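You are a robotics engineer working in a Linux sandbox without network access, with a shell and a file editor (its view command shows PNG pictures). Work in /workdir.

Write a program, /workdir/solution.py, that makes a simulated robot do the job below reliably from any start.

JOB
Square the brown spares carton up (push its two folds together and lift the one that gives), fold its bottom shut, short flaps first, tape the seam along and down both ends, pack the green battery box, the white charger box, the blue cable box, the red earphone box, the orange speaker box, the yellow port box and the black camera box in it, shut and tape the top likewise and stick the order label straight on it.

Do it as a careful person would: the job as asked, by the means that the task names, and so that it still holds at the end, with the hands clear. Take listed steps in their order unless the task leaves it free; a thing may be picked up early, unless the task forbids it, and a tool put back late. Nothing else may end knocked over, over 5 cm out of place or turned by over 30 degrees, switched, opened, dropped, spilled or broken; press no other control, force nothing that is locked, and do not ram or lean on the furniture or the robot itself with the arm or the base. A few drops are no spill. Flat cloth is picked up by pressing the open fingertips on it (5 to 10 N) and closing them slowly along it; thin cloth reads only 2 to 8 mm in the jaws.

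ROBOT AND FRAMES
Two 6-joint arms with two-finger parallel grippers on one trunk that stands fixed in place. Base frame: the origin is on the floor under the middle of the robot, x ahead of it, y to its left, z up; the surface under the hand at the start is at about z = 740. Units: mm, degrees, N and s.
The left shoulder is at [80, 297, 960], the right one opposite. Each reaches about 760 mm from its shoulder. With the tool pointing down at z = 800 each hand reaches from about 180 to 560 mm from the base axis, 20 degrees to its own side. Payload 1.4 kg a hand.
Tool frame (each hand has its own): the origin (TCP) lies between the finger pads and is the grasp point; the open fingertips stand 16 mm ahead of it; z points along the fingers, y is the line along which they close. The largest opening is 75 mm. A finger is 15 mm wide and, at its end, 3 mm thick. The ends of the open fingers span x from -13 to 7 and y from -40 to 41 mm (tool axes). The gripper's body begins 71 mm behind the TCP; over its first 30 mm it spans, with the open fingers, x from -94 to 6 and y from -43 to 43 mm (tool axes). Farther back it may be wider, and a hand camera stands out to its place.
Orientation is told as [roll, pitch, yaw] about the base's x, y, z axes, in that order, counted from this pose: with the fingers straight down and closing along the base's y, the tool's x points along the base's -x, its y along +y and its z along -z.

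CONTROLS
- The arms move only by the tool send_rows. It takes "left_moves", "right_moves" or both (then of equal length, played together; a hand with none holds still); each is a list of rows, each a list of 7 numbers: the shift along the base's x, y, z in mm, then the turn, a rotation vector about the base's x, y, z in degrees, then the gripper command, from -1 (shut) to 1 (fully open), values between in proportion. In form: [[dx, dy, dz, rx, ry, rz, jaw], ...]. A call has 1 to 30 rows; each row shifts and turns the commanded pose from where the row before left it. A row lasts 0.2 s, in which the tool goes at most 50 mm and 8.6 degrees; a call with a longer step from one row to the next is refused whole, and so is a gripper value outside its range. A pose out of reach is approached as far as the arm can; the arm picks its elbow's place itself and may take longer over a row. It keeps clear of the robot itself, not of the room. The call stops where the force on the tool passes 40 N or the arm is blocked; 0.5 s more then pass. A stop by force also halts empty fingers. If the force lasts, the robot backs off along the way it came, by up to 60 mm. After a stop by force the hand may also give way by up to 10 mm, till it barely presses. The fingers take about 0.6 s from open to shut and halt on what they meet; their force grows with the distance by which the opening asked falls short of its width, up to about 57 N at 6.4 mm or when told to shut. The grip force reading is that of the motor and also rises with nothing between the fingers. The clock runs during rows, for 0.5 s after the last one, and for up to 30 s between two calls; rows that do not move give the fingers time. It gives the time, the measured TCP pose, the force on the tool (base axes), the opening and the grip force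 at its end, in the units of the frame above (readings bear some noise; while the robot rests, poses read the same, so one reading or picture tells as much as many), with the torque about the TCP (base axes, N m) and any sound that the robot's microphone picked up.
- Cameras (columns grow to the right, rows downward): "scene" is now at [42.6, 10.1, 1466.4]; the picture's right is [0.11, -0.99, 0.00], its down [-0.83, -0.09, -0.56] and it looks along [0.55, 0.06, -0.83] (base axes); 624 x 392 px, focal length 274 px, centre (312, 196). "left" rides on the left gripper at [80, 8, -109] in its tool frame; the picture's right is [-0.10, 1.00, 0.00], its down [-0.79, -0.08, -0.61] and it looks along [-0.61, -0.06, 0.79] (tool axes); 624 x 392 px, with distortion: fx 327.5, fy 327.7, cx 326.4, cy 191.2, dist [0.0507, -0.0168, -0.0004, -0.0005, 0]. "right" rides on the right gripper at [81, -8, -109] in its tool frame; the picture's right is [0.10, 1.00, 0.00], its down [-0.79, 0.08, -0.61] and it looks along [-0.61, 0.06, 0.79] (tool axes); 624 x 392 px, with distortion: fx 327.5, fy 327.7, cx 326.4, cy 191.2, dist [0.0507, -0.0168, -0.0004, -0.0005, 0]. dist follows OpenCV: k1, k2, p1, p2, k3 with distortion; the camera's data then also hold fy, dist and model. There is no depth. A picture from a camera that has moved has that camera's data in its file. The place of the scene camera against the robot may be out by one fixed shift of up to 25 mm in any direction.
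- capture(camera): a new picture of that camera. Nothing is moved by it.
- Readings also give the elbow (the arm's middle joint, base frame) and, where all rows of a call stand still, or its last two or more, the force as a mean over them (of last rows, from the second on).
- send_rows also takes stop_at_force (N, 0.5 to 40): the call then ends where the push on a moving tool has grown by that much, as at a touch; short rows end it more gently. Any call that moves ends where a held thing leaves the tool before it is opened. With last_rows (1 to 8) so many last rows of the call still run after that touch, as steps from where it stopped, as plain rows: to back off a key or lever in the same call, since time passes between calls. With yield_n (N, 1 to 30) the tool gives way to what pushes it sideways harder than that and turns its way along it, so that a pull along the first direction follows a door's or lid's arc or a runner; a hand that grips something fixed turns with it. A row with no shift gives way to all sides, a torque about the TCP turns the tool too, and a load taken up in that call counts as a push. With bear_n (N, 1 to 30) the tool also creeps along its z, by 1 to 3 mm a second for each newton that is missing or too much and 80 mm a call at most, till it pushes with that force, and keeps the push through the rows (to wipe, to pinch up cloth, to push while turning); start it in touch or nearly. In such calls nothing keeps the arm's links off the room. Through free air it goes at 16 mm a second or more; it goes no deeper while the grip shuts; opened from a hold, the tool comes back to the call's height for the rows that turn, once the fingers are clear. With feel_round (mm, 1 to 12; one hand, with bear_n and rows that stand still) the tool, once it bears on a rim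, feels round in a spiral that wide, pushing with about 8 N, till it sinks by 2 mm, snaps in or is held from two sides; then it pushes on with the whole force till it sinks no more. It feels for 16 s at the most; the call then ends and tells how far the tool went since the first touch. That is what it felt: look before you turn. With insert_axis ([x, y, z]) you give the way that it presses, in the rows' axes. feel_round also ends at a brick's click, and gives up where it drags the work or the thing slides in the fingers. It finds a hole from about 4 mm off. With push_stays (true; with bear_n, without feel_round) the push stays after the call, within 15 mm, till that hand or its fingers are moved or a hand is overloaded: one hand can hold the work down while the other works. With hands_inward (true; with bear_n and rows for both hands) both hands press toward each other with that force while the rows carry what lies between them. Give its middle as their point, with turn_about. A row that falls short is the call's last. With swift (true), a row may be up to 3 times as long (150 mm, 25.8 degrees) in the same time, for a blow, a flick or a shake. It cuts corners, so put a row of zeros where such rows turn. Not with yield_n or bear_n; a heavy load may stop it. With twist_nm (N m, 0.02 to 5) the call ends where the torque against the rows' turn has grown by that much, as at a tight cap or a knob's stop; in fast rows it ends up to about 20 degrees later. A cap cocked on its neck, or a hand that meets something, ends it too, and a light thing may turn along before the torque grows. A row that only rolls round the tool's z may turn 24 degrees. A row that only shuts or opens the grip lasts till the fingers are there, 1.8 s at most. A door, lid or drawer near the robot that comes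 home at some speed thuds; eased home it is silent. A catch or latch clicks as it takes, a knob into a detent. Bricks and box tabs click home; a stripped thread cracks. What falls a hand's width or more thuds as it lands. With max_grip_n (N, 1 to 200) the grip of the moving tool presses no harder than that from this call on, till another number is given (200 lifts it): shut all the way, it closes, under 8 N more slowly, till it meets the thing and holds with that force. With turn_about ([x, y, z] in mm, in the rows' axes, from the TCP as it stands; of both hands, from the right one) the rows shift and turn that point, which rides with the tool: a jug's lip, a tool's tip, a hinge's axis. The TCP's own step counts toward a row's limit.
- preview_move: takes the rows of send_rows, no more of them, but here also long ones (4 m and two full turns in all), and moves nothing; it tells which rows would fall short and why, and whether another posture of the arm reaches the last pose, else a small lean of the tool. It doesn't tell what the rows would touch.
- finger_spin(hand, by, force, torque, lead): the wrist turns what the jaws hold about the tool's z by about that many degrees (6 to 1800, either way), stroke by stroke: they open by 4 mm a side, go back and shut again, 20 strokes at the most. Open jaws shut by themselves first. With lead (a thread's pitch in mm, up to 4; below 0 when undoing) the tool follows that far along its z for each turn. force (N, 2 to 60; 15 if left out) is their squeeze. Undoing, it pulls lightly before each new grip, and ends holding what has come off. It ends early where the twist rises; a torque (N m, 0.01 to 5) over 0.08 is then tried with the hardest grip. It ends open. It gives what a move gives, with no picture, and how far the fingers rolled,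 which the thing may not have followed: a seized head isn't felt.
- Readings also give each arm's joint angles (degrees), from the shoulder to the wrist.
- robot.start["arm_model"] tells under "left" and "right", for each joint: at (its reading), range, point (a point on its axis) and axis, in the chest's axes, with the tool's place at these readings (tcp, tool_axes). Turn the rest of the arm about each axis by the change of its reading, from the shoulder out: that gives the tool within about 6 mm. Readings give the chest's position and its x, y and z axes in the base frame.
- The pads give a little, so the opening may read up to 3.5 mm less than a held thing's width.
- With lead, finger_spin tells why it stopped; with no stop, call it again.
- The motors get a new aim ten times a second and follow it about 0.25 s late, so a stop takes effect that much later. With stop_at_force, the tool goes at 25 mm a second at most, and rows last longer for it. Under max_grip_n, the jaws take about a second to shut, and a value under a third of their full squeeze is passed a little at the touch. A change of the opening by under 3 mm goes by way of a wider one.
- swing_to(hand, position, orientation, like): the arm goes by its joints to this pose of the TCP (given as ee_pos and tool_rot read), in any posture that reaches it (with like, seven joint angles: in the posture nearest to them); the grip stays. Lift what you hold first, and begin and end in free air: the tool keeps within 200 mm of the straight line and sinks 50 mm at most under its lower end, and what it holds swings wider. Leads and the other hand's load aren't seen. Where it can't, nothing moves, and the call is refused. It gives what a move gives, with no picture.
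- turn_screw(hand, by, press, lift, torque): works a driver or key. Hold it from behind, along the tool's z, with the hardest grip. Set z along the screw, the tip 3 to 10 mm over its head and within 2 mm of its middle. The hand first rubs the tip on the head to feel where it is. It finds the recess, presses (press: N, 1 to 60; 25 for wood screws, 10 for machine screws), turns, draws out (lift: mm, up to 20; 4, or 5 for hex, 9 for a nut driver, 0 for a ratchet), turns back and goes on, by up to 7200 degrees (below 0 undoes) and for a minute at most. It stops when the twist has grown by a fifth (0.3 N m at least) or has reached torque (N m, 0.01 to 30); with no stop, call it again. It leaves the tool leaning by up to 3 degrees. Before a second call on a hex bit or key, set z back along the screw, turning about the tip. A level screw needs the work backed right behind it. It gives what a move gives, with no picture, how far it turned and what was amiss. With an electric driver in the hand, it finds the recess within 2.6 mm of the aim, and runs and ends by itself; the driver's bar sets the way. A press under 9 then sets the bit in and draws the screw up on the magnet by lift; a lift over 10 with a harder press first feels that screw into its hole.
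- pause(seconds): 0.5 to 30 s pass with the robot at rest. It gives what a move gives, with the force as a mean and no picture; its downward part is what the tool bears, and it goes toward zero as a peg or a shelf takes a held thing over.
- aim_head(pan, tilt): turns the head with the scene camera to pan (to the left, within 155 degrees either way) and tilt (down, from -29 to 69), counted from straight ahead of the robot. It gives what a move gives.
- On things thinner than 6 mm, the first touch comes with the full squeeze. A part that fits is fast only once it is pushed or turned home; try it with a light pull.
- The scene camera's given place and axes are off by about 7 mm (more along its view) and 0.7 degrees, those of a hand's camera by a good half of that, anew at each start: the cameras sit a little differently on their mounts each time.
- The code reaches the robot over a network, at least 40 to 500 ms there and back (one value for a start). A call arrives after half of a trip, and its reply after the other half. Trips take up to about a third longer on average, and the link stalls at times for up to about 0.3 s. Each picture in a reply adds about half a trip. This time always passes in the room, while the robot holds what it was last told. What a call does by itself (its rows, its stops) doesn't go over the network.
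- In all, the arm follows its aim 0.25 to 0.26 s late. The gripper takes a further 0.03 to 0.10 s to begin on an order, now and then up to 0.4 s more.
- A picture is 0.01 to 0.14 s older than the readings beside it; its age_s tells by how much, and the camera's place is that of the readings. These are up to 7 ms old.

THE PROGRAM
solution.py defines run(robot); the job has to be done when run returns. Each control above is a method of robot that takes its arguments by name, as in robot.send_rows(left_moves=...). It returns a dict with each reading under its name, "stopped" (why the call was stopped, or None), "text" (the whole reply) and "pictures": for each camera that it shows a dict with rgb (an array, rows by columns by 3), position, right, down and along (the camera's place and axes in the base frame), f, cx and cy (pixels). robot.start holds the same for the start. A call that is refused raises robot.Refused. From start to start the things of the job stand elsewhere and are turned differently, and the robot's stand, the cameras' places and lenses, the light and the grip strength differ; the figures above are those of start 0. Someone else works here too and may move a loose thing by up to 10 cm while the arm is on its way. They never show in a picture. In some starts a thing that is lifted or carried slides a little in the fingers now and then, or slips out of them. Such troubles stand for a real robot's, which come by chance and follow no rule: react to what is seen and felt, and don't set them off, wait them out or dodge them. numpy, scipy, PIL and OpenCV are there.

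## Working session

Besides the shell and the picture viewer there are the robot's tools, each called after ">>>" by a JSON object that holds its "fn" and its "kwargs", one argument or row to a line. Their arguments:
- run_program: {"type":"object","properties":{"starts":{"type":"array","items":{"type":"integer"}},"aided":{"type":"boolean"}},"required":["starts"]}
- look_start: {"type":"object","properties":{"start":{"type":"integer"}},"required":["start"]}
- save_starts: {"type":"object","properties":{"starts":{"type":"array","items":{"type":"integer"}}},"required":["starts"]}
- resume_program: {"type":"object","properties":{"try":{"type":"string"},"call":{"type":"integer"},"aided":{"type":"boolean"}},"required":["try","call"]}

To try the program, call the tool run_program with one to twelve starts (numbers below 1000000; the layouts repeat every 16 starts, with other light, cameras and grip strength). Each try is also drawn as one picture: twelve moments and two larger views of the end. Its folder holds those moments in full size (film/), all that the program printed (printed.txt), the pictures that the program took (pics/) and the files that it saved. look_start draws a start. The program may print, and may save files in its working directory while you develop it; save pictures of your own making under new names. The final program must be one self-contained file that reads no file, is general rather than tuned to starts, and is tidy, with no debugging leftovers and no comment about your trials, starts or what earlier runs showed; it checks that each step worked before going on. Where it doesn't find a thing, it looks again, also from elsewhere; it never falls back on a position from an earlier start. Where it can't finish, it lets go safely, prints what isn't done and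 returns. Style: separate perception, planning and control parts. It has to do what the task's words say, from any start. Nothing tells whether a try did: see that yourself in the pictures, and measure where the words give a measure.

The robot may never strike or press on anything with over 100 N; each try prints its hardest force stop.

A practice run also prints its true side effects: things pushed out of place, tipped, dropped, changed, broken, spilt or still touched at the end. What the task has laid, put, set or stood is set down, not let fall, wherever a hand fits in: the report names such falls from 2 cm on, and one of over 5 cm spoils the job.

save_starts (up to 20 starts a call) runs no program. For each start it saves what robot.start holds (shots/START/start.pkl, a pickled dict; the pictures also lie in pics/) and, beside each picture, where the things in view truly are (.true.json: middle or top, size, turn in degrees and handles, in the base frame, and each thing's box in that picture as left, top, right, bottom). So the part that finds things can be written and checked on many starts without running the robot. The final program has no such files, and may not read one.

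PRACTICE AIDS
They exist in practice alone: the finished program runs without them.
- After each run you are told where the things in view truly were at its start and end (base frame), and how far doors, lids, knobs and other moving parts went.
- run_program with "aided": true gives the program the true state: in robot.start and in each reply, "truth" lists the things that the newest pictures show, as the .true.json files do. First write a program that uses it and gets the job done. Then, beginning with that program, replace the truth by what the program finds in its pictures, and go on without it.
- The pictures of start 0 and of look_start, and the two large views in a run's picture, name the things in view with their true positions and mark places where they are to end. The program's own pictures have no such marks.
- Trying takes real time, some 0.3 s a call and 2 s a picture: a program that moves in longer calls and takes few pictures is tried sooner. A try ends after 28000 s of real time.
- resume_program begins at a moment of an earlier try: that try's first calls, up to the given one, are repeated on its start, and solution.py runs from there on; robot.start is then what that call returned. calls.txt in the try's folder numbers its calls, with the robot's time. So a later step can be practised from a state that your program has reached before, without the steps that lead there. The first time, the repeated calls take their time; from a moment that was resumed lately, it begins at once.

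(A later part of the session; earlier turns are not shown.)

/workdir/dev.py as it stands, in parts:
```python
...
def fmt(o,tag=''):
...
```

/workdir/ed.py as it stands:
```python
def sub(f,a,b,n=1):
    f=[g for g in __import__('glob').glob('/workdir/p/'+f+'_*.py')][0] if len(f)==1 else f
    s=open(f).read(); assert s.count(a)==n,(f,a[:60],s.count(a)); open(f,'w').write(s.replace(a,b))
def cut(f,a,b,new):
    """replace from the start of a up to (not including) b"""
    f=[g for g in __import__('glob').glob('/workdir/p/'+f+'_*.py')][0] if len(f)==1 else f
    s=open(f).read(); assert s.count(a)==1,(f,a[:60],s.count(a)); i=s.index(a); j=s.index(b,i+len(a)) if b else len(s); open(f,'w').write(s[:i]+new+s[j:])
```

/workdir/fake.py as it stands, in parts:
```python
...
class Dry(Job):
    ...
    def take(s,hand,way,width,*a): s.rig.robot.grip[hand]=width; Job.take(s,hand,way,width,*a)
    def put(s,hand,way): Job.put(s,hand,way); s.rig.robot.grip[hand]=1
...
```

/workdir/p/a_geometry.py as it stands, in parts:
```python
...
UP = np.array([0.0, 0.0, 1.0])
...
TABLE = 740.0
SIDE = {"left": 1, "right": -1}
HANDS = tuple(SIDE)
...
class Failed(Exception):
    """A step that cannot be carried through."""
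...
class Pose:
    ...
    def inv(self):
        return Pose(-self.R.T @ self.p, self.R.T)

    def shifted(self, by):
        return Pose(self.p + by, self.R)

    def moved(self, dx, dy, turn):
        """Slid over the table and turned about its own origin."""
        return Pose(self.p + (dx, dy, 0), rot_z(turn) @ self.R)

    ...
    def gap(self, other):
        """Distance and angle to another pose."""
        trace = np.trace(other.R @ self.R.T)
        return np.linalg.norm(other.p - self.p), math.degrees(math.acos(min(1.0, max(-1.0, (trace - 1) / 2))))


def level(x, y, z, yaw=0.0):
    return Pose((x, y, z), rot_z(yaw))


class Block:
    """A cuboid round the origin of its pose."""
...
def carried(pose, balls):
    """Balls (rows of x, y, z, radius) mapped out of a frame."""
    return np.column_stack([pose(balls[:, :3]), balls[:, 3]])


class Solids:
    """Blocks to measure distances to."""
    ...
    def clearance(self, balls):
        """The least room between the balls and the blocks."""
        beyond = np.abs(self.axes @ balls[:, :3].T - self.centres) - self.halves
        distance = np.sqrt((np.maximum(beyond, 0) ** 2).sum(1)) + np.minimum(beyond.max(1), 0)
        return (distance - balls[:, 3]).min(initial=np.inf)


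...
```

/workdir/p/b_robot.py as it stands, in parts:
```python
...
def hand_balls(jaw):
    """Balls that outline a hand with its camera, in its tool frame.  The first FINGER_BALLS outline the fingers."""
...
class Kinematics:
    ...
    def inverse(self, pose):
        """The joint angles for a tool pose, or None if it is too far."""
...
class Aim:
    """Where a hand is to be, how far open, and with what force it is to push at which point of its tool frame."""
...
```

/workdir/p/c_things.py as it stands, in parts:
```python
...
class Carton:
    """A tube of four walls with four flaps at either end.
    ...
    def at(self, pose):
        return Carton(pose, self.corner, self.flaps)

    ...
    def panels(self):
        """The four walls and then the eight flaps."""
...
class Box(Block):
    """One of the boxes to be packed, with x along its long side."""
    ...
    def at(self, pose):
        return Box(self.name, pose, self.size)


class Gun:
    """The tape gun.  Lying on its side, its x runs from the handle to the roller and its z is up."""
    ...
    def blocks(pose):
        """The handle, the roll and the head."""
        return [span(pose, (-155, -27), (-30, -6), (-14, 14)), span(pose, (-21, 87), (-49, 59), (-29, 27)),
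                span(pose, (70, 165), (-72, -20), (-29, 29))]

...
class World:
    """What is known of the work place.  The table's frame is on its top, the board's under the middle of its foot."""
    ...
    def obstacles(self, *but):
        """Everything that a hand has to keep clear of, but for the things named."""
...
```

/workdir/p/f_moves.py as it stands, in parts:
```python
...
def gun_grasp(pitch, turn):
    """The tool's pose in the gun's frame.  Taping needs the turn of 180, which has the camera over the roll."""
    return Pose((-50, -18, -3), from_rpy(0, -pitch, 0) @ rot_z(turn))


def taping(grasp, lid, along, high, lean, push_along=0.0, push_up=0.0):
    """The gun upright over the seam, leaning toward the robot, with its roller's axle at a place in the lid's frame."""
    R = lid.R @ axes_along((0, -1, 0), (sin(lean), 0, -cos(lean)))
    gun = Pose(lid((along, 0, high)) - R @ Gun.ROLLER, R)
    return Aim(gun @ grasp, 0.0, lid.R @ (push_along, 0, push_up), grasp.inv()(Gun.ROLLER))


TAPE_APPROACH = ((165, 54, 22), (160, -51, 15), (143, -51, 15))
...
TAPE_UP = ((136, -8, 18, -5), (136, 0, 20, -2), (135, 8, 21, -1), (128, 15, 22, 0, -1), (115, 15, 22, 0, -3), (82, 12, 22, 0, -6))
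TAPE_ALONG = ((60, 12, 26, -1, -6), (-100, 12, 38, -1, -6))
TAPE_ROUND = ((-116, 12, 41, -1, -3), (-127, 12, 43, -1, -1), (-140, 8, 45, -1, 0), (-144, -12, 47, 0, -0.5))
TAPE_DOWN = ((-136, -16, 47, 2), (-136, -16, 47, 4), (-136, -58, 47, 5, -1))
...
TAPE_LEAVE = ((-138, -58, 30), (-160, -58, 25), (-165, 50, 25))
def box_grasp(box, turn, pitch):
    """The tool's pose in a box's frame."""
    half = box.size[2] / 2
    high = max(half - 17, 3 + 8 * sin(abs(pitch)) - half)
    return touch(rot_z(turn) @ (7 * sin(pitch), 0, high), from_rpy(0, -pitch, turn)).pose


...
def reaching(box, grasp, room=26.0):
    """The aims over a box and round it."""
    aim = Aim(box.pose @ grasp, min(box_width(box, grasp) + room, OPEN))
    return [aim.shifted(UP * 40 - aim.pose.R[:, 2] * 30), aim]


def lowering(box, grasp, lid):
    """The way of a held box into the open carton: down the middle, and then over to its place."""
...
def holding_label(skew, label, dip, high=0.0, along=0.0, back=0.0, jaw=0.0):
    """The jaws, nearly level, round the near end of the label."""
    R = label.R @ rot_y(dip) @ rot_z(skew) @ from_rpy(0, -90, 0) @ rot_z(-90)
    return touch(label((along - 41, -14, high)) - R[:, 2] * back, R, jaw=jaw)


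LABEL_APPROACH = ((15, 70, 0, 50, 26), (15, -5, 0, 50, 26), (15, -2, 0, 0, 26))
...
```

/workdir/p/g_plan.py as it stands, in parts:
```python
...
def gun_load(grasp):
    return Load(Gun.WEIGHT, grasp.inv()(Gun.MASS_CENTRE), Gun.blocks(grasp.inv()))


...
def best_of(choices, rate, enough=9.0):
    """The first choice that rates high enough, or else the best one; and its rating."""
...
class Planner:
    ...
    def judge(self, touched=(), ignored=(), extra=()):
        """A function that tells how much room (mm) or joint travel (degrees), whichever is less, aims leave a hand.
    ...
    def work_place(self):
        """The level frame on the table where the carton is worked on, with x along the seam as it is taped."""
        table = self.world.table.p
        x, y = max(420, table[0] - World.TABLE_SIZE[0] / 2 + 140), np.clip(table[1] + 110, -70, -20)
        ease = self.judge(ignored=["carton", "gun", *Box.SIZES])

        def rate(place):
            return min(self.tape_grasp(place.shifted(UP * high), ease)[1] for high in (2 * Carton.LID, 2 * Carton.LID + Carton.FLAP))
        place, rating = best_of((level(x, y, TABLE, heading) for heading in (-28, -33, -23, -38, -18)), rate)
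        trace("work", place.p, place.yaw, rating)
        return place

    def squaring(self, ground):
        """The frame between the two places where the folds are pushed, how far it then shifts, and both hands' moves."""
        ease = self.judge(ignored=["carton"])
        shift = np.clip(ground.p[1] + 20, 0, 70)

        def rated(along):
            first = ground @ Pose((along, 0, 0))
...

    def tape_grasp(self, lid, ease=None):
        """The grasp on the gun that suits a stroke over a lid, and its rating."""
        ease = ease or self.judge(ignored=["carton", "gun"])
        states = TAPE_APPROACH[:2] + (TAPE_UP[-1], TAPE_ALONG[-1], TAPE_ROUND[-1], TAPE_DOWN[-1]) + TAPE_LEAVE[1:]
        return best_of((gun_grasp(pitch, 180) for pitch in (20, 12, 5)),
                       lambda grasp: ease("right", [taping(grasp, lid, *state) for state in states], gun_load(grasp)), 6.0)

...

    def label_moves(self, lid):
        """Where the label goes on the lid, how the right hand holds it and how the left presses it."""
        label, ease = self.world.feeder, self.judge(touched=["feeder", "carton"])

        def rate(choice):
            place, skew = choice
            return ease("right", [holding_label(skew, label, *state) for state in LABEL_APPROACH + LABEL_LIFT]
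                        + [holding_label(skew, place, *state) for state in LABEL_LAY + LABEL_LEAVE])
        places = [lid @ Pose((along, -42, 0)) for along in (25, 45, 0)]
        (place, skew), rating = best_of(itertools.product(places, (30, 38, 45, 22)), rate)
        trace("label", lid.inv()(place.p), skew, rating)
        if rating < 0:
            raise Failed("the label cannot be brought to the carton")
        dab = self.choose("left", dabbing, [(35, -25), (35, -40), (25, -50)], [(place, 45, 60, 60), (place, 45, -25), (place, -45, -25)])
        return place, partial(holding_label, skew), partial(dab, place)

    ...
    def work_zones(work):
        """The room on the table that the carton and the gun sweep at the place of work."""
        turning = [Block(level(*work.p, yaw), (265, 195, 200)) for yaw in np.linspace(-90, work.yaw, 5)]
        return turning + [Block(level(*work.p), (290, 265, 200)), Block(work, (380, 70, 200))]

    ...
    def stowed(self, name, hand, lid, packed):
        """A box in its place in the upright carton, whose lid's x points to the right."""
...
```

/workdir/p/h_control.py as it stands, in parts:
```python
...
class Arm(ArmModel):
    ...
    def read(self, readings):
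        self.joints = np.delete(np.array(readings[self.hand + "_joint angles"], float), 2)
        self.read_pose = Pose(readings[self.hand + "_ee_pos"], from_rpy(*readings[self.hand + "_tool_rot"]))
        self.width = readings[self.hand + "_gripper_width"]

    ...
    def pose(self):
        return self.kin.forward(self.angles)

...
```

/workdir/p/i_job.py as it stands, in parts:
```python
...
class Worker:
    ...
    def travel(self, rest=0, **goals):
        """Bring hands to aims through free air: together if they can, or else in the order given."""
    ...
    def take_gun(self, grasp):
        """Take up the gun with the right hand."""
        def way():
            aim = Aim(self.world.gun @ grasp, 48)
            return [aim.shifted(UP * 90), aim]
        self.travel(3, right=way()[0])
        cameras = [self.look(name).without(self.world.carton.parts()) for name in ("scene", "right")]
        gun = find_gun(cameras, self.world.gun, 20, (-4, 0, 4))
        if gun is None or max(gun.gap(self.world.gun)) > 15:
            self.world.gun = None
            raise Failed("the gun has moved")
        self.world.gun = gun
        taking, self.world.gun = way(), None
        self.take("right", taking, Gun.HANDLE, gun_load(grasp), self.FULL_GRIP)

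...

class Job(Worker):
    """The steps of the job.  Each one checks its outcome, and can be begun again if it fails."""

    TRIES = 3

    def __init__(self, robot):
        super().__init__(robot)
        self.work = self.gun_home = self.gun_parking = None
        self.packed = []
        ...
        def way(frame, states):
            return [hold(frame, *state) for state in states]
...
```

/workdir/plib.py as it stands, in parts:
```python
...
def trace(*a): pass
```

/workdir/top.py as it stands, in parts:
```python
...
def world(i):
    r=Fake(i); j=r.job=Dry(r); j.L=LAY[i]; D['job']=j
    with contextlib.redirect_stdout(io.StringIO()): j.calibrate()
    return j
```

```bash
cd /workdir; cat p/d_see.py p/e_find.py; cat top.py c5.py plib.py lib.py | head -120
```

```text
# ======================================================================================================
# Perception: pictures, and fitting models to them
# ======================================================================================================

class Camera:
    """A picture with its lens and its place (x right, y down, z along the view)."""

    def __init__(self, picture):
        self.rgb = picture["rgb"].astype(np.float32)
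        self.K = np.array([[picture["f"], 0, picture["cx"] - 0.5], [0, picture.get("fy", picture["f"]), picture["cy"] - 0.5], [0, 0, 1]])
        self.dist = np.array(picture.get("dist", np.zeros(5)), float)
        self.pose = Pose(picture["position"], axes_along(picture["along"], picture["right"]))
        self.tint = np.zeros(3)
        self.free = np.ones(self.rgb.shape[:2], np.float32)

    @cached_property
    def raw_colour(self):
        r, g, b = np.log(cv2.GaussianBlur(self.rgb, (0, 0), 0.7) + 3).transpose(2, 0, 1)
        return np.dstack([r - g, b - g, (r + g + b) / 3])

    @property
    def colour(self):
        """Redness, blueness and brightness of each pixel, as logarithms, counted from the table's."""
        return self.raw_colour - self.tint.astype(np.float32)

    def ideal(self, points, pose=None):
        """Points as a pinhole of focal length one would show them."""
        local = (pose or self.pose).inv()(points)
        return local[..., :2] / np.maximum(local[..., 2:], 1.0)

    def project(self, points, pose=None):
        xy = self.ideal(points, pose)
        r2 = np.minimum((xy ** 2).sum(-1, keepdims=True), 2.5)
        slant = self.dist[[3, 2]]
        xy = xy * (1 + self.dist[0] * r2 + self.dist[1] * r2 ** 2 + 2 * (xy @ slant)[..., None]) + r2 * slant
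        return xy * self.K[[0, 1], [0, 1]] + self.K[:2, 2]

    def cast(self, points, height):
        """Where the lines of sight through points meet a level plane."""
        rays = points - self.pose.p
        return self.pose.p + rays * (height - self.pose.p[2]) / np.minimum(rays[..., 2:], -1.0)

    def silhouette(self, parts, rim=0):
        """A mask of what convex parts in front of the camera take up, with a rim of so many pixels."""
        mask = np.zeros_like(self.free)
        for part in parts:
            if self.pose.inv()(part)[:, 2].min() > 20:
                hull = cv2.convexHull(np.clip(self.project(part), -3000, 3000).round().astype(np.int32))
                cv2.fillConvexPoly(mask, hull, 1)
                cv2.polylines(mask, [hull], True, 1, 2 * rim + 1)
        return mask

    def without(self, parts):
        """The same picture, with what convex parts hide left out."""
        camera = copy.copy(self)
        camera.free = self.free * (1 - self.silhouette(parts, 2))
        return camera

    def colours_at(self, points):
        """The unbalanced colours of those of a grid of points that are in view."""
        pixels = self.project(points)
        return sample(self.raw_colour, pixels)[sample(self.free, pixels) > 0.9]


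def sample(image, pixels):
    pixels = pixels.astype(np.float32)
    return cv2.remap(image, pixels[..., 0], pixels[..., 1], cv2.INTER_LINEAR)


def ramp(values, zero, one):
    return np.clip((values - zero) / (one - zero), 0, 1)


def grid(x, y, z, count=30):
    return np.dstack(np.meshgrid(np.linspace(*x, count), np.linspace(*y, count), [z]))


# Each of the following tells, from 0 to 1, how much each pixel of a picture looks like something.

CARD_COLOUR = vec(0.16, -0.18, -0.3)
HUES = {"red": 7, "blue": 122, "green": 200, "yellow": 275, "orange": 306}
TAPE_HUE = 310


def filled(camera, image, width):
    """With gaps closed that are narrower than so many mm at the table's distance."""
    size = 2 * int(np.clip(width * camera.K[0, 0] / (camera.pose.p[2] - TABLE) / 2, 1, 50)) + 1
    return cv2.morphologyEx(image, cv2.MORPH_CLOSE, np.ones((size, size), np.uint8))


def like_card(camera):
    red, blue, _ = cv2.split(camera.colour)
    return ramp(red - blue, 0.1, 0.27) * ramp(red + 0.35 * blue, 0.0, 0.05) * ramp(blue + 0.3 * red, 0.0, -0.05)


def like_table(camera):
    red, blue, bright = cv2.split(camera.colour)
    return ramp(np.abs(red + 0.15 * blue), 0.04, 0.015) * ramp(np.abs(blue + 0.02), 0.1, 0.06) * ramp(bright, -0.9, -0.6)


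def like_paper(camera):
    red, blue, bright = cv2.split(camera.colour)
    return filled(camera, ramp(np.abs(red), 0.12, 0.07) * ramp(blue, 0.035, 0.085) * ramp(bright, -0.65, -0.35), 30)


def like_hue(camera, hue):
    red, blue, _ = cv2.split(camera.colour)
    along, across = red * cos(hue) + blue * sin(hue), blue * cos(hue) - red * sin(hue)
    weakest = 0.3 if 260 < hue < 330 else 0.14
    return ramp(along, weakest, weakest + 0.16) * ramp(np.abs(across) - 0.2 * along, 0.09, 0.03)


def like_gun(camera):
    return filled(camera, np.maximum(like_hue(camera, 0), like_hue(camera, TAPE_HUE)), 12)


def like_box(camera, name):
    if name == "white":
        return like_paper(camera)
    if name in HUES:
        return filled(camera, like_hue(camera, HUES[name]), 25)
    red, blue, bright = cv2.split(camera.colour)
    dark = ramp(np.minimum(filled(camera, bright, 80), 0.1) - bright, 0.25, 0.55)
    return filled(camera, dark * ramp(np.abs(red), 0.14, 0.09) * ramp(np.abs(blue), 0.4, 0.25), 25)


def search(camera, likeness, model, pose, reach, turns, step):
    """Slide and turn a model until its outline best covers what looks like it.

    model(pose) gives convex parts.  Returns the score (1 at best) and the pose.
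    """
    height = pose.p[2]
    outlines = [[camera.cast(part, height)[:, :2] - pose.p[:2] for part in model(pose.moved(0, 0, turn))] for turn in turns]
    rim = 4
    half = int(max(np.abs(part).max() for parts in outlines for part in parts) / step) + rim + 1
    slide = int(reach / step)
    line = np.arange(-half - slide, half + slide + 1) * step
    pixels = camera.project(pose.p + np.dstack([*np.meshgrid(line, line), np.zeros((len(line),) * 2)]))
    evidence = sample((2 * likeness - 1) * camera.free, pixels)
    best = (-np.inf, pose)
    for turn, parts in zip(turns, outlines):
        inside = np.zeros((2 * half + 1,) * 2, np.uint8)
        for part in parts:
            cv2.fillConvexPoly(inside, cv2.convexHull(np.int32((part / step + half) * 16)), 1, shift=4)
        around = cv2.dilate(inside, cv2.getStructuringElement(cv2.MORPH_ELLIPSE, (2 * rim + 1,) * 2)) - inside
        template = 0.7 * inside / inside.sum() - 0.3 * around / around.sum()
        _, score, _, at = cv2.minMaxLoc(cv2.matchTemplate(evidence, template.astype(np.float32), cv2.TM_CCORR))
        if score > best[0]:
            best = (score, pose.moved((at[0] - slide) * step, (at[1] - slide) * step, turn))
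    return best


class Outline:
    """Points along a model's outline in one picture, each paired with the nearest matching border there."""

    def __init__(self, camera, likeness, parts, reach):
        self.camera = camera
        corners = np.vstack(parts)
        ends, share = self.rim_points(camera, parts)
        points = corners[ends[:, 0]] + share[:, None] * (corners[ends[:, 1]] - corners[ends[:, 0]])
        pixels = camera.project(points)
        along = unit(camera.project(points + 0.01 * (corners[ends[:, 1]] - corners[ends[:, 0]])) - pixels)
        normals = along[:, ::-1] * (1, -1)
        shift, shown, found = self.borders(camera, likeness, pixels, normals, reach)
        self.shown = shown.sum()
        self.ends, self.share, self.normals = ends[found], share[found, None], normals[found]
        self.targets = (pixels + normals * shift[:, None])[found]

    @staticmethod
    def rim_points(camera, parts):
        """Pairs of corners, and shares of the way between them, that lie on the outline of all parts together."""
        flat = camera.ideal(np.vstack(parts)) * camera.K[0, 0]
        firsts = np.cumsum([0] + [len(part) for part in parts])
        hulls = [a + cv2.convexHull(flat[a:b].astype(np.float32), returnPoints=False)[:, 0] for a, b in zip(firsts, firsts[1:])]
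        edges = np.vstack([np.c_[hull, np.roll(hull, -1)] for hull in hulls])
        runs = flat[edges[:, 1]] - flat[edges[:, 0]]
        outward = unit(runs + 1e-9)[:, ::-1] * (1, -1)
        spacing = np.clip(np.ptp(flat, axis=0).max() / 50, 2, 12)
        counts = np.minimum(np.linalg.norm(runs, axis=1) // spacing, 80).astype(int)
        edge = np.repeat(np.arange(len(edges)), counts)
        share = np.concatenate([(np.arange(n) + 0.5) / max(n, 1) for n in counts])
        beside = flat[edges[edge, 0]] + share[:, None] * runs[edge] + 0.5 * outward[edge]
        beyond = beside @ outward.T - (flat[edges[:, 0]] * outward).sum(1)
        clear = (np.maximum.reduceat(beyond, np.cumsum([0] + [len(hull) for hull in hulls[:-1]]), axis=1) > 0.4).all(1)
        return edges[edge[clear]], share[clear]

    @staticmethod
    def borders(camera, likeness, pixels, normals, reach):
        """How far out along each normal the border lies, whether that place is in view, and whether one was found."""
        if not len(pixels):
            return np.zeros(0), np.zeros(0, bool), np.zeros(0, bool)
        out = np.arange(-2 * reach - 7, 2 * reach + 8) / 2
        probes = pixels[:, None] + normals[:, None] * out[:, None]
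        free = sliding_window_view(sample(camera.free, probes), 15, axis=1).min(-1) > 0.9
        drop = sliding_window_view(sample(likeness, probes), 15, axis=1) @ np.sign(7 - np.arange(15)) / 7 * free
        best = (drop - 0.15 * np.abs(out[7:-7]) / reach).argmax(1)
        rows = np.arange(len(best))
        rgb = sample(camera.rgb, probes)[rows[:, None], best[:, None] + np.arange(2, 13)]
        contrast = rgb[:, :1] - rgb[:, -1:]
        inside = np.clip(((rgb - rgb[:, -1:]) * contrast).sum(-1) / ((contrast ** 2).sum(-1) + 1e-6), 0, 1)
        return out[best + 7] + (inside.sum(1) - 5.5) / 2, free[:, 2 * reach], drop[rows, best] > 0.35

    def misses(self, corners, pose=None):
        """By how many pixels the outline of a model with these corners misses the borders."""
        a, b = corners[self.ends[:, 0]], corners[self.ends[:, 1]]
        return ((self.camera.project(a + self.share * (b - a), pose) - self.targets) * self.normals).sum(1)


class Creases(Outline):
    """Points along lines, each paired with the nearest dark crease in the picture."""

    @staticmethod
    def rim_points(camera, parts):
        share = np.linspace(0.03, 0.97, 16)
        return np.repeat(np.arange(2 * len(parts)).reshape(-1, 2), len(share), axis=0), np.tile(share, len(parts))

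    @staticmethod
    def borders(camera, likeness, pixels, normals, reach):
        out = np.arange(-4 * reach - 24, 4 * reach + 25) / 4
        probes = pixels[:, None] + normals[:, None] * out[:, None]
        along = normals[:, None, ::-1] * (1, -1)
        bright = np.mean([sample(camera.raw_colour, probes + k * along)[..., 2] for k in (-4, -2, 0, 2, 4)], axis=0)
        shown = (sample(likeness * camera.free, probes) > 0.5).mean(1) > 0.85
        dip = sliding_window_view(bright, 49, axis=1) @ -(np.cos(np.linspace(-np.pi, np.pi, 49)) + 1 / 49) / 12
        best = dip.argmax(1)
        return out[best + 24], shown, shown & (dip.max(1) > 0.025) & (best > 0) & (best < 8 * reach)


def refine(misses, x, spread, scale):
    """Robust least squares for values x that are expected within about their spread of zero."""
    for _ in range(2):
        now = misses(x)
        slopes = np.array([(misses(x + nudge * 1e-3) - now) * 1e3 for nudge in np.diag(spread)])
        weights = 0.25 / (scale ** 2 + now ** 2)
        x = x - spread * np.linalg.solve((slopes * weights) @ slopes.T + np.eye(len(x)), slopes @ (weights * now) + x / spread)
    return x


def fit(cameras, likeness, model, spread, reaches=(8, 4, 3, 2)):
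    """Fit the values x of model(x), a list of convex parts, to pictures.

    Returns x and the share of the visible outline that lies on a border of the wanted colour.
    """
    spread = np.array(spread, float)
    x = np.zeros(len(spread))
    maps = [likeness(camera) for camera in cameras]
    for reach in reaches:
        outlines = [Outline(camera, seen, model(x), reach) for camera, seen in zip(cameras, maps)]

        def misses(values):
            corners = np.vstack(model(values))
            return np.concatenate([outline.misses(corners) for outline in outlines])

        x = refine(misses, x, spread, max(reach / 4, 0.6))
    return x, (np.abs(misses(x)) < 1.5).sum() / max(sum(outline.shown for outline in outlines), 10)


# ======================================================================================================
# Perception: finding the things, and calibration
# ======================================================================================================

def settle(cameras, likeness, model, pose):
    """Refine where a thing lies on its level.  Returns the pose and how well its outline fits."""
    x, quality = fit(cameras, likeness, lambda x: model(pose.moved(*x)), (15, 15, 10))
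    return pose.moved(*x), quality


def table_tint(camera):
    """The table's colour: the commonest pale one in front of the robot."""
    colours = camera.colours_at(grid((350, 700), (-480, 350), TABLE, 80))
    colours = colours[(np.abs(colours[:, 0] - colours[:, 1] - 0.15) < 0.2) & (colours[:, 2] > np.median(colours[:, 2]) - 0.4)]
    near = np.abs(colours[::20, None, :2] - colours[:, :2]).max(-1) < 0.025
    return np.median(colours[near[near.sum(1).argmax()]], axis=0)


def card_tint(cameras, ground):
    """What the table's colour must be for one camera, judged by its pictures of the flat carton."""
    patch = ground(grid((-100, 100), (-250, 80), 10))
    return np.median(np.vstack([camera.colours_at(patch) for camera in cameras]), axis=0) - CARD_COLOUR


def flat_parts(ground):
    return Carton.lying(ground, Carton.FLAT).parts()


def find_flat_carton(camera):
    """The frame under the long wall on which the flat carton lies, or None."""
    score, ground = search(camera, like_card(camera), flat_parts, level(450, 0, TABLE), 280, range(-40, 41, 4), 6)
    ground, quality = settle([camera], like_card, flat_parts, ground)
    return ground if score > 0.5 and quality > 0.5 else None


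def find_carton(cameras, guesses, reach):
    """The opened carton: the guess that suits the first picture best, fitted to all of them; or None."""
    seen = like_card(cameras[0])

    def searched(guess):
        parts = [guess.pose.inv()(part) for part in guess.parts()]
        score, pose = search(cameras[0], seen, lambda pose: [pose(part) for part in parts], guess.pose, reach, range(-30, 31, 6), 6)
        return score, guess.at(pose)
    score, carton = max(map(searched, guesses), key=lambda found: found[0])
    standing = abs(carton.pose.R[2, 2]) > 0.5
    upper = carton.flaps[carton.upper]

    def varied(x):
        other = Carton(carton.pose.moved(*x[:3]), carton.corner + x[3], carton.flaps)
        rise = Carton.WIDE / 2 * (sin(other.corner) - sin(carton.corner))
        return other.folded(*(upper + x[4:] * (upper < 60))) if standing else other.at(other.pose.shifted(UP * rise))
    x, quality = fit(cameras, like_card, lambda x: varied(x).parts(), (15, 15, 8, 6, 5, 5, 5, 5)[:8 if standing else 4], (14, 8, 4, 3))
    trace("carton", len(cameras), score, quality, varied(x))
    return varied(x) if quality > 0.3 else None


def find_table(camera):
    def parts(table):
        return [World.top(table).corners]
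    seen = filled(camera, like_table(camera), 60)
    _, table = search(camera, np.where(seen > 0.5, 1, 0.3).astype(np.float32), parts, level(600, -100, TABLE), 200, [0], 10)
    x, _ = fit([camera], like_table, lambda x: parts(table.moved(*x)), (30, 30, 1), (20, 12, 8, 4, 3))
    return table.moved(*x)


def find_board(camera, table):
    """The foot of the leaflet's board.  Only what shows against the table tells it from the wall."""
    def parts(board):
        return [World.leaflet(board, 110).corners]
    paper = like_paper(camera) * camera.silhouette([World.top(table).corners])
    seen = np.maximum(paper, np.minimum(filled(camera, paper, 130), like_card(camera)))
    _, board = search(camera, seen, parts, table.moved(60, 0, 0), 160, range(-21, 22, 3), 6)
    x, _ = fit([camera], lambda _: seen, lambda x: parts(board.moved(*x)), (40, 15, 5), (24, 12, 6, 3))
    return board.moved(*x)


def find_gun(cameras, near, reach, turns):
    score, gun = max((search(camera, like_gun(camera), Gun.parts, near, reach, turns, 4) for camera in cameras), key=lambda found: found[0])
    gun, quality = settle(cameras, like_gun, Gun.parts, gun)
    trace("gun", len(cameras), score, quality, gun)
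    return gun if score > 0.25 and quality > 0.4 else None


def find_label(camera, near, reach, turns):
    score, label = search(camera, like_paper(camera), Label.parts, near, reach, turns, 3)
    label, quality = settle([camera], like_paper, Label.parts, label)
    trace("label", score, quality, label)
    return label if score > 0.45 and quality > 0.4 else None


def find_box(camera, box, reach):
    """A box that lies within reach of where it is thought to be.  Returns a score (1 at best) and the box in its place."""
    def parts(pose):
        return [box.at(pose).corners]
    seen, pose = like_box(camera, box.name), box.pose
    if reach > 40:
        pose = search(camera, seen, parts, pose, reach, range(0, 180, 30), 4)[1]
    score, pose = search(camera, seen, parts, Pose(pose.p, box.pose.R), 10 if reach > 40 else reach, range(-90, 90, 5), 1.5)
    x, _ = fit([camera], lambda _: seen, lambda x: parts(pose.moved(*x)), (3, 3, 4), (4, 3, 2))
    return score, box.at(pose.moved(*x))


def find_boxes(camera, world, names):
    """Those of the named boxes that show on the table."""
    known = [World.leaflet(world.board).corners, Label.feeder(world.feeder).corners, *Label.parts(world.feeder), *world.carton.parts(),
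             *Gun.parts(world.gun), Gun.blocks(world.gun)[2].corners]
    camera = camera.without(known)
    camera.free *= camera.silhouette(World.tiles(world.table), 1)
    found = [find_box(camera, Box(name, world.table.shifted(UP * Box.SIZES[name][2] / 2)), 500) for name in names]
    trace("boxes", *found)
    return {box.name: box for score, box in found if score > 0.5}


def tape_share(cameras, points):
    """How much of a line of points on the carton shows tape in the picture that has the most of it."""
    return max((sample(like_hue(camera, TAPE_HUE) * camera.free, camera.project(points[None])) > 0.4).mean() for camera in cameras)


def fingertip_pixels(cameras, expected):
    """Where the fingertips show in a hand's pictures: the tops of what stays dark in all of them."""
    bright = np.sort([camera.raw_colour[..., 2] for camera in cameras], axis=0)[-2:].mean(0)
    tips = []
    for u, v in expected.round().astype(int):
        patch = np.exp(cv2.resize(bright[v - 30:v + 40, u - 35:u + 35], None, fx=4, fy=4, interpolation=cv2.INTER_CUBIC))
        dark = patch < (np.percentile(patch, 2) + np.median(patch[:60])) / 2
        _, labels, stats, _ = cv2.connectedComponentsWithStats(dark.astype(np.uint8))
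        finger = 1 + stats[1:, cv2.CC_STAT_AREA].argmax()
        top = stats[finger, cv2.CC_STAT_TOP]
        middle = np.nonzero(labels[top:top + 12] == finger)[1].mean() + 0.5
        tips.append((u - 35.5 + middle / 4, v - 30.5 + top / 4))
    return np.array(tips)


class Calibration:
    """Works out the errors of both arms and all cameras from pictures of the flat carton and the table.

    shots holds for each hand its pictures, each with place(errors), which tells where it was taken from.
    """

    SPREAD = np.r_[30, 30, 3, 30, 30, 1, 10, 10, 12, 0.5, 0.5, 0.5, Errors.SPREAD, Errors.SPREAD]
    SLOTS = {"left": slice(12, 27), "right": slice(27, 42)}
    TIP_WEIGHT = 60

    def __init__(self, scene, shots, ground, table):
        self.cameras = [scene] + [shot for hand in HANDS for shot in shots[hand]]
        self.first = ground, table, scene.pose
        self.shots = shots
        self.tips = {hand: fingertip_pixels(shots[hand], shots[hand][0].fingertips(Errors())) for hand in HANDS}
        self.x = np.zeros(len(self.SPREAD))
        self.quality = self.solve()

    def unpack(self, x):
        """The flat carton's frame, the table's, the scene camera's, and the errors of each arm."""
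        ground, table, scene = self.first
        return (ground.moved(*x[:3]), table.moved(*x[3:6]), scene @ Pose(x[6:9], from_rotvec(x[9:12])),
                {hand: Errors(x[slot]) for hand, slot in self.SLOTS.items()})

    def layout(self, x):
        ground, table, scene, errors = self.unpack(x)
        carton = Carton.lying(ground, Carton.FLAT)
        places = [scene] + [shot.place(errors[hand]) for hand in HANDS for shot in self.shots[hand]]
        return {"carton": carton.parts(), "creases": carton.creases(), "table": [World.top(table).corners]}, places, errors

    def solve(self):
        maps = [like_card(camera) for camera in self.cameras]
        for reach in (50, 35, 22, 14, 8, 5, 4):
            models, places, _ = self.layout(self.x)
            outlines = []
            for index, camera in enumerate(self.cameras):
                camera.pose = places[index]
                outlines.append((index, "carton", Outline(camera, maps[index], models["carton"], reach if index else 4)))
                if index == 0:
                    outlines.append((index, "table", Outline(camera, like_table(camera), models["table"], min(reach, 6))))
                elif reach < 10:
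                    outlines.append((index, "creases", Creases(camera, maps[index], models["creases"], reach)))
            self.x = refine(partial(self.misses, outlines), self.x, self.SPREAD, max(reach / 5, 1.5))
        return (np.abs(self.misses(outlines, self.x)) < 2).mean()

    def misses(self, outlines, x):
        models, places, errors = self.layout(x)
        corners = {name: np.vstack(parts) for name, parts in models.items()}
        tips = [(self.shots[hand][0].fingertips(errors[hand]) - self.tips[hand]).ravel() / 2 for hand in HANDS]
        return np.concatenate([outline.misses(corners[name], places[index]) for index, name, outline in outlines] + tips * self.TIP_WEIGHT)


class HandShot(Camera):
    """A picture from a hand's camera, with the posture in which it was taken."""

    def __init__(self, picture, hand, mount, lead, jaw):
        super().__init__(picture)
        self.hand, self.mount, self.jaw = hand, mount, jaw
        tool = self.pose @ mount.inv()
        motors = Kinematics(hand).inverse(tool)
        if motors is None:
            raise Failed(f"the {hand} arm is stretched too far to tell its posture")
        self.joints = motors - slack(motors, lead)
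        self.free = 1 - self.silhouette([tool(finger_corners(jaw, side)) for side in (-1, 1)], 18)
        self.free[315:] = 0

    def place(self, errors):
        return Kinematics(self.hand, errors).forward(self.joints) @ self.mount @ errors.slip

    def fingertips(self, errors):
        return self.project(np.array([(5, side * (self.jaw / 2 + 2.4), 16) for side in (-1, 1)]), self.mount @ errors.slip)


def topview(W,extra=(),balls=(),s=0.6):
    im=np.full((int(900*s),int(1300*s),3),255,np.uint8)
    px=lambda p:np.int32(np.c_[(600-p[:,1])*s,(950-p[:,0])*s])
    for col,bl in (((0,0,0),W.obstacles()),((255,0,0),extra)):
        for b in bl: cv2.polylines(im,[cv2.convexHull(px(b.corners))],True,col,1)
    for n,b in W.boxes.items(): cv2.putText(im,n[:3],tuple(px(b.pose.p[None])[0]+(-10,4)),0,.35,(0,0,255))
    for B in balls:
        for b,u in zip(B,px(B)): cv2.circle(im,tuple(u),max(int(b[3]*s),1),(0,160,0) if b[2]-b[3]>800 else (255,0,255),1)
    return im
def world(i):
    r=Fake(i); j=r.job=Dry(r); j.L=LAY[i]; D['job']=j
    with contextlib.redirect_stdout(io.StringIO()): j.calibrate()
    return j
__name__='x'; exec(open('fake.py').read()); exec(open('top.py').read())
ims=[]
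for i in (8,7,3,2):
    j=world(i); P=j.planner; W=j.world; w=P.work_place(); g=level(430,W.gun.p[1]-50,769,70)
    e=P.judge(ignored=['gun','carton',*Box.SIZES],extra=[Block(w,(250,180,540))])
    print([round(e('right',[Aim((g@gun_grasp(p,t)).shifted(UP*h),48)])) for p,t in((20,180),(5,180),(32,0),(20,0),(10,0)) for h in (0,90)])
    K=j.arms['right'].kin
    ims.append(topview(W,P.work_zones(w)+Gun.blocks(g),[K.balls(K.inverse(p),30) for p in (holding_label(30,W.feeder,*LABEL_APPROACH[1]).pose,g@gun_grasp(32,0)) if K.inverse(p) is not None],.5))
save('o',tile(ims,2))
import pickle, glob, cv2, numpy as np, time
np.set_printoptions(precision=1,suppress=True,linewidth=200)
for _f in sorted(glob.glob('/workdir/p/[a-z]_*.py')): exec(compile(open(_f).read(),_f,'exec'))
from lib import rundir,load,save,tile,truth,shot,shot_truth
def tagged(run):
    out=[];tag=None
    for n,fn,kw,r in load(run):
        if fn=='note': tag=kw.get('k')
        elif fn=='capture':
            for c,p in r['pictures'].items(): r['n']=n; out.append((tag,c,Camera(p),r)); tag=None
    return out
def show(cam,parts=(),scale=1,crop=None,mask=None,outl=None):
    im=255*(cam.rgb/255)**.75
    if mask is not None: im=im*.5+np.dstack([mask*0,mask,mask])*120
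    im=im*(0.6+0.4*cam.free[...,None]); im=cv2.resize(im.astype(np.uint8),None,fx=scale,fy=scale,interpolation=cv2.INTER_CUBIC if scale>1 else cv2.INTER_AREA)
    if len(parts):
        e,s=Outline.rim_points(cam,parts); c=np.vstack(parts)
        for u in cam.project(c[e[:,0]]+s[:,None]*(c[e[:,1]]-c[e[:,0]])):
            if abs(u).max()<2000: cv2.circle(im,tuple(np.int32(((u+.5)*scale-.5)*16)),12,(255,0,255),-1,cv2.LINE_AA,4)
    if crop is not None: c=np.int32(np.array(crop)*scale); im=im[max(c[1],0):c[3],max(c[0],0):c[2]]
    return np.ascontiguousarray(im)
def trace(*a): pass
import pickle, glob, cv2, numpy as np
np.set_printoptions(precision=1,suppress=True,linewidth=200)
def rundir(k):
    k=str(k).split('_')
    return sorted(glob.glob(f'/workdir/runs/{int(k[0]):03d}_'+('start'+k[1] if len(k)>1 else '*')))[0]
def load(k,pics=True):
    out=[]
    with open(rundir(k)+'/log.pkl','rb') as f:
        while True:
            try: e=pickle.load(f)
            except Exception: break
            if pics:
                for p in e[3].get('pictures',{}).values(): p['rgb']=cv2.imdecode(p['rgb'],1)
            out.append(e)
    return out
for _f in ('kin','cam'): exec(open(f'/workdir/src/{_f}.py').read())
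def ortho(cam,z=740,x=(100,1000),y=(-750,600),res=1.0,grid=100):
    X,Y=np.meshgrid(np.arange(x[1],x[0],-res),np.arange(y[1],y[0],-res),indexing='ij')
    im=cam.sample(np.stack([X,Y,np.full_like(X,z)],-1)).copy()
    if grid:
        o=im.copy()
        for gx in range(int(np.ceil(x[0]/grid))*grid,int(x[1]),grid):
            r=int((x[1]-gx)/res); cv2.line(o,(0,r),(im.shape[1],r),(0,255,255),1); cv2.putText(im,str(gx),(2,r-2),0,0.4,(255,255,0),1)
        for gy in range(int(np.ceil(y[0]/grid))*grid,int(y[1]),grid):
            c=int((y[1]-gy)/res); cv2.line(o,(c,0),(c,im.shape[0]),(0,255,255),1); cv2.putText(im,str(gy),(c+2,12),0,0.4,(255,255,0),1)
        im=cv2.addWeighted(im,0.8,o,0.2,0)
    return im
def save(name,im): cv2.imwrite('/workdir/pics/'+name+'.png',np.ascontiguousarray(im[...,::-1]) if im.ndim==3 else im)
def tile(ims,cols):
    h=max(i.shape[0] for i in ims);w=max(i.shape[1] for i in ims);rows=(len(ims)+cols-1)//cols
    M=np.zeros((rows*h,cols*w,3),np.uint8)
    for k,i in enumerate(ims):
        if i.ndim==2:i=np.dstack([i]*3)
        M[k//cols*h:k//cols*h+i.shape[0],k%cols*w:k%cols*w+i.shape[1]]=i
    return M
def shot(i): return pickle.load(open(f'/workdir/shots/{i}/start.pkl','rb'))
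def shot_truth(i):
    import json; T={}
    for c in ['scene','left','right']:
        for t in json.load(open(f'/workdir/shots/{i}/pics/000_{c}.true.json'))['things']: T[t['name'].replace('brown spares ','')]=t
    return T
def truth(r): return {t['name'].replace('brown spares ',''):t for t in r.get('truth') or []}
def caps(L,name=None):
    return [(n,c,Camera(p),r) for n,fn,kw,r in L for c,p in r.get('pictures',{}).items() if name in (None,c)]
def planeview(cam,F,u,v,res=0.5,grid=20):
    """ortho picture of the xy plane of frame F; x to the right, y up"""
    U,V=np.meshgrid(np.arange(u[0],u[1],res),np.arange(v[1],v[0],-res))
    im=cam.sample(F(np.stack([U,V,0*U],-1))); im=(255*(im/255.)**0.6).astype(np.uint8); o=im.copy()
    for g in range(int(np.ceil(u[0]/grid))*grid,int(u[1]),grid):
        c=int((g-u[0])/res); cv2.line(o,(c,0),(c,9999),(0,255,255),1); cv2.putText(im,str(g),(c+1,12),0,0.35,(255,255,0),1)
    for g in range(int(np.ceil(v[0]/grid))*grid,int(v[1]),grid):
        r=int((v[1]-g)/res); cv2.line(o,(0,r),(9999,r),(0,255,255),1); cv2.putText(im,str(g),(2,r-2),0,0.35,(255,255,0),1)
    return cv2.addWeighted(im,0.75,o,0.25,0)
def truepose(r,h):
    a=r['state']['arms'][h]; return Kinematics(h).forward(a['joints']+a['offset'])
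def truecam(cam,r,h):
    a=r['state']['arms'][h]; return cam.placed(truepose(r,h)@Kinematics(h).forward(a['joints']).inv()@cam.pose)
def tagged(run):
    """(tag, camera name, Camera, reply) of a survey run"""
    out=[];tag=None
    for n,fn,kw,r in load(run):
        if fn=='note': tag=kw.get('k')
        elif fn=='capture':
            for c,p in r['pictures'].items(): out.append((tag,c,Camera(p),r)); tag=None
    return out
```

```bash
cd /workdir; cat > /tmp/e.py <<'EOF'
from ed import *
cut('g','    def tape_grasp(self','    def label_moves','''    def tape_grasp(self, lid, places=(), ease=None):
        """The grasp on the gun that suits a stroke over a lid and the places where it lies, and its rating."""
        ease = ease or self.judge(ignored=["carton", "gun"])
        states = TAPE_APPROACH[:2] + (TAPE_UP[-1], TAPE_ALONG[-1], TAPE_ROUND[-1], TAPE_DOWN[-1]) + TAPE_LEAVE[1:]
        return best_of((gun_grasp(pitch, 180) for pitch in (20, 12, 5)), lambda grasp: min(
            [ease("right", [taping(grasp, lid, *state) for state in states], gun_load(grasp))]
            + [ease("right", reaching_gun(place, grasp)) for place in places]), 6.0)

    def carry_grasp(self, places, ease=None):
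        """The grasp that takes the gun from one lying place to another, and its rating."""
        ease = ease or self.judge(ignored=["gun"])
        return best_of((gun_grasp(pitch, 0) for pitch in (30, 20, 10, 0)),
                       lambda grasp: ease("right", [aim for place in places for aim in reaching_gun(place, grasp)]))

    def gun_parking(self, work):
        """Where the gun can lie, turned so that it can be taken for taping, and out of the way of all else."""
        home, table = self.world.gun, self.world.table
        free = self.judge(ignored=["gun", "carton", *Box.SIZES])
        ease = self.judge(ignored=["gun", "carton", *Box.SIZES], extra=[Block(work, (250, 180, 540))])
        zones = Solids(self.work_zones(work) + self.world.obstacles("table", "gun", "carton", *Box.SIZES))
        boxes = Solids(self.world.boxes.values())
        at_label = np.vstack([carried(holding_label(30, self.world.feeder, *state).pose, hand_balls(26)) for state in LABEL_APPROACH])

        def rate(place):
            balls = np.vstack([block.balls for block in Gun.blocks(place)])
            on_table = (World.TABLE_SIZE[:2] / 2 - np.abs(table.inv()(balls[:, :3])[:, :2])).min()
            room = min(zones.clearance(balls) - 5, Solids(Gun.blocks(place)).clearance(at_label) - 5, on_table)
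            if room < 0:
                return room - 50
            rating = min(room, self.carry_grasp([home, place], ease)[1])
            for lid in self.lids(work):
                grasp, taking = self.tape_grasp(lid, [place], free)
                rating = min(rating, taking + 3, ease("right", reaching_gun(place, grasp)) + 3)
            return rating if boxes.clearance(balls) > 20 else min(rating, 4.0)

        places = [level(x, home.p[1] + dy, home.p[2], yaw) for x in range(380, 521, 20) for dy in range(-60, 101, 15) for yaw in (80, 92, 68)]
        place, rating = best_of(sorted(places, key=lambda place: abs(place.p[0] - 450) + abs(place.p[1] + 390) / 2), rate)
        trace("parking", place.p, place.yaw, rating)
        if rating < 0:
            raise Failed("there is no room to lay the gun ready")
        return place

''')
sub('g','''        def rate(place):
            return min(self.tape_grasp(place.shifted(UP * high), ease)[1] for high in (2 * Carton.LID, 2 * Carton.LID + Carton.FLAP))
        place, rating = best_of((level(x, y, TABLE, heading) for heading in (-28, -33, -23, -38, -18)), rate)
        trace("work", place.p, place.yaw, rating)
        return place
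''','''        place, rating = best_of((level(x, y, TABLE, heading) for heading in (-28, -33, -23, -38, -18)),
                                lambda place: min(self.tape_grasp(lid, ease=ease)[1] for lid in self.lids(place)))
        trace("work", place.p, place.yaw, rating)
        return place

    @staticmethod
    def lids(work):
        """The carton's upper end at the place of work: upright, and standing on its top flaps."""
        return [work.shifted(UP * (2 * Carton.LID + flaps)) for flaps in (0, Carton.FLAP)]
''')
sub('g','''*Box.SIZES])

        place, rating''','''*Box.SIZES])
        place, rating''')
sub('f','''def taping(grasp''','''def reaching_gun(gun, grasp):
    """The aims over the gun's handle and round it."""
    return [Aim((gun @ grasp).shifted(UP * high), 48) for high in (90, 0)]


def taping(grasp''')
cut('i','''        def way():
            aim = Aim(self.world.gun @ grasp''','        cameras = [self','''        self.travel(3, right=reaching_gun(self.world.gun, grasp)[0])
''')
cut('i','''        if gun is None or max(gun.gap''','class Job','''        moved = gun is None or max(gun.gap(self.world.gun)) > 15
        self.world.gun = None
        if moved:
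            raise Failed("the gun has moved")
        self.take("right", reaching_gun(gun, grasp), Gun.HANDLE, gun_load(grasp), self.FULL_GRIP)

    def put_gun(self, grasp, place):
        self.put("right", reaching_gun(place, grasp))
        self.world.gun = place


''')
EOF
PYTHONPATH=. python3 /tmp/e.py; export OMP_NUM_THREADS=1; time timeout 550 python3 fake.py all 'work |parking|WARN' 2>&1 | cut -c1-170 | head -120
```

```text
0:1 66s work [440,-20,740] -28 11
0:1 66s parking [440,-390,769] 80 4
0:2 66s == 2 clear the place of work (real 0 cpu 0)
0:2 Stopped, as the left hand has no room for its move. 
0:2 END 0: 66s 16 calls 1 pics cpu 2
1:1 68s work [440,-25,740] -28 11
1:1 68s parking [460,-320,769] 68 12
1:2 68s == 2 clear the place of work (real 0 cpu 0)
1:2 Stopped, as the left hand has no room for its move. 
1:2 END 1: 68s 16 calls 1 pics cpu 2
2:1 67s work [440,-20,740] -28 11
2:1 67s parking [440,-370,769] 80 4
2:2 67s == 2 clear the place of work (real 2 cpu 2)
2:2 Stopped, as the left hand has no room for its move. 
2:2 END 2: 67s 16 calls 1 pics cpu 1
3:1 66s work [420,-70,740] -38 8
3:1 66s parking [440,-385,769] 80 9
3:2 66s == 2 clear the place of work (real 2 cpu 2)
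3:2 Stopped, as the right hand has no room for its move. 
3:2 END 3: 66s 16 calls 1 pics cpu 1
4:1 66s work [420,-25,740] -23 9
4:1 66s parking [380,-380,769] 92 4
4:2 66s == 2 clear the place of work (real 3 cpu 3)
4:2 Stopped, as the left hand has no room for its move. 
4:2 END 4: 66s 16 calls 1 pics cpu 1
5:1 65s work [420,-20,740] -23 9
5:1 65s parking [380,-420,769] 92 1.20
5:2 65s == 2 clear the place of work (real 4 cpu 4)
5:2 Stopped, as the left hand has no room for its move. 
5:2 END 5: 65s 16 calls 1 pics cpu 1
6:1 67s work [420,-20,740] -23 9
6:1 67s parking [380,-340,769] 80 0.33
6:2 67s == 2 clear the place of work (real 5 cpu 5)
6:2 Stopped, as the left hand has no room for its move. 
6:2 END 6: 67s 16 calls 1 pics cpu 1
7:1 67s work [490,-70,740] -28 11
7:1 67s parking [460,-385,769] 68 4
7:2 67s == 2 clear the place of work (real 6 cpu 6)
7:2 Stopped, as the left hand has no room for its move. 
7:2 END 7: 67s 16 calls 1 pics cpu 1
8:1 66s work [420,-20,740] -23 9
8:1 66s parking [380,-370,769] 92 4
8:2 66s == 2 clear the place of work (real 6 cpu 6)
8:2 Stopped, as the left hand has no room for its move. 
8:2 END 8: 66s 16 calls 1 pics cpu 2
9:1 68s work [440,-70,740] -28 11
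9:1 68s parking [480,-385,769] 68 10
9:2 68s == 2 clear the place of work (real 7 cpu 7)
9:2 Stopped, as the left hand has no room for its move. 
9:2 END 9: 68s 16 calls 1 pics cpu 0
10:1 67s work [420,-20,740] -23 9
10:1 67s parking [400,-370,769] 92 4
10:2 67s == 2 clear the place of work (real 8 cpu 8)
10:2 Stopped, as the left hand has no room for its move. 
10:2 END 10: 67s 16 calls 1 pics cpu 2
11:1 67s work [420,-20,740] -23 9
11:1 67s parking [380,-370,769] 92 4
11:2 67s == 2 clear the place of work (real 8 cpu 8)
11:2 Stopped, as the left hand has no room for its move. 
11:2 END 11: 67s 16 calls 1 pics cpu 1
12:1 67s work [420,-25,740] -23 9
12:1 67s parking [400,-335,769] 68 8
12:2 67s == 2 clear the place of work (real 10 cpu 10)
12:2 Stopped, as the left hand has no room for its move. 
12:2 END 12: 67s 16 calls 1 pics cpu 1
13:1 67s work [440,-25,740] -28 11
13:1 67s parking [440,-395,769] 80 4
13:2 67s == 2 clear the place of work (real 11 cpu 11)
13:2 Stopped, as the left hand has no room for its move. 
13:2 END 13: 67s 16 calls 1 pics cpu 3
14:1 67s work [420,-20,740] -23 9
14:1 67s parking [400,-360,769] 92 4
14:2 67s == 2 clear the place of work (real 12 cpu 12)
14:2 Stopped, as the left hand has no room for its move. 
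14:2 END 14: 67s 16 calls 1 pics cpu 2
15:1 67s work [440,-20,740] -28 11
15:1 67s parking [460,-390,769] 92 12
15:2 67s == 2 clear the place of work (real 14 cpu 14)
15:2 Stopped, as the left hand has no room for its move. 
15:2 END 15: 67s 16 calls 1 pics cpu 0
real	0m14.787s
user	0m28.561s
sys	0m0.102s
```

```bash
cd /workdir; cat > c6.py <<'EOF'
__name__='x'; exec(open('fake.py').read()); exec(open('top.py').read())
j=world(8); P=j.planner; W=j.world; w=P.work_place()
up=Carton(level(*w.p + UP * Carton.LID, 90), flaps=(0, 0, 0, 0, 90, 90, 90, 90)); lid=up.lid
print(lid.p,lid.yaw)
S=Solids(up.panels())
for n,b in W.boxes.items():
    e=P.judge(ignored=['carton',n],extra=up.panels())
    for h in HANDS:
        place=P.stowed(n,h,lid,tuple(Box.SIZES)); out=[]
        for pitch in ((35,30,40) if P.STOWAGE[n][1]=='end' else (0,6,-6)):
            g=box_grasp(b,0,pitch); pl=place.at(place.pose.moved(0,0,90-90*SIDE[h])); K=j.arms[h].kin
            L=lowering(pl,g,lid)
            out.append((pitch,[round(e(h,reaching(b,box_grasp(b,t,pitch)))) for t in (0,180)],[round(e(h,[a])) for a in L]))
        print(n,fmt(b.pose),h,out, fmt(K.inverse(L[-1].pose)))
EOF
OMP_NUM_THREADS=1 timeout 100 python3 c6.py
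```

```text
#15 62s work [420,-20,740] -23 9
[420.  -20.  844.5] -90.0
green [584,106,749]/-59 left [(35, [6, -111], [9, 16, -1, -2]), (30, [7, -111], [-111, 16, -1, -1]), (40, [7, -111], [15, 16, -1, -5])] [39,57,74,21,60,-44]
green [584,106,749]/-59 right [(35, [-111, -111], [16, 16, -1, -5]), (30, [-111, -111], [11, 16, -1, -3]), (40, [-111, -111], [20, 16, -1, -8])] [35,52,83,19,58,-48]
white [265,300,757]/16 left [(0, [3, -63], [-111, 12, 1, 1]), (6, [-9, -65], [-111, 9, 1, 1]), (-6, [17, -61], [-111, 3, 1, -12])] [49,66,51,68,94,-41]
white [265,300,757]/16 right [(0, [-111, -111], [-111, 19, 1, 1]), (6, [-111, -111], [-29, 9, 1, 1]), (-6, [-111, -111], [-111, 13, 1, -10])] [46,57,68,59,94,-44]
blue [436,268,752]/-8 left [(35, [16, -81], [16, 20, 1, 1]), (30, [28, -81], [11, 18, 1, 1]), (40, [3, -81], [21, 18, 1, 1])] [44,47,94,8,62,-39]
blue [436,268,752]/-8 right [(35, [-111, -111], [22, 20, 1, 1]), (30, [-111, -111], [18, 18, 1, 1]), (40, [-111, -111], [25, 18, 1, 1])] [40,43,102,6,60,-42]
red [364,380,754]/-73 left [(0, [37, 26], [-111, 3, -111, -22]), (6, [33, 28], [-111, 6, -2, -12]), (-6, [36, 15], [-111, -111, -111, -111])] None
red [364,380,754]/-73 right [(0, [-111, -111], [-111, 15, -2, -19]), (6, [-111, -111], [-111, 6, -2, -13]), (-6, [-111, -111], [-111, 9, -1, -22])] [41,73,37,73,95,-49]
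orange [585,222,753]/-91 left [(0, [-111, -111], [-111, 10, 2, 2]), (6, [-111, -111], [-111, 16, 2, 2]), (-6, [-111, -111], [-111, -27, 2, 2])] [49,64,48,72,94,-41]
orange [585,222,753]/-91 right [(0, [-111, -111], [-111, 18, 2, 2]), (6, [-111, -111], [-26, 20, 2, 2]), (-6, [-111, -111], [-111, 10, 2, 2])] [46,55,66,63,94,-44]
yellow [310,-267,750]/29 left [(0, [-111, -111], [-111, -22, -111, -111]), (6, [-111, -111], [-111, 10, 3, 3]), (-6, [-111, -111], [-111, -111, -111, -111])] None
yellow [310,-267,750]/29 right [(0, [2, -56], [-111, 13, 3, 0]), (6, [4, -59], [-111, 18, 3, 3]), (-6, [-4, -54], [-111, 5, -20, -8])] [41,72,35,77,95,-49]
black [575,364,751]/115 left [(0, [9, -111], [-111, -111, -111, -111]), (6, [5, -22], [-111, 7, 1, 4]), (-6, [12, -111], [-111, -111, -111, -111])] None
black [575,364,751]/115 right [(0, [-111, -111], [-111, 10, 5, 5]), (6, [-111, -111], [-111, 16, 5, 4]), (-6, [-111, -111], [-111, -21, -111, 3])] [41,72,30,82,95,-49]
```

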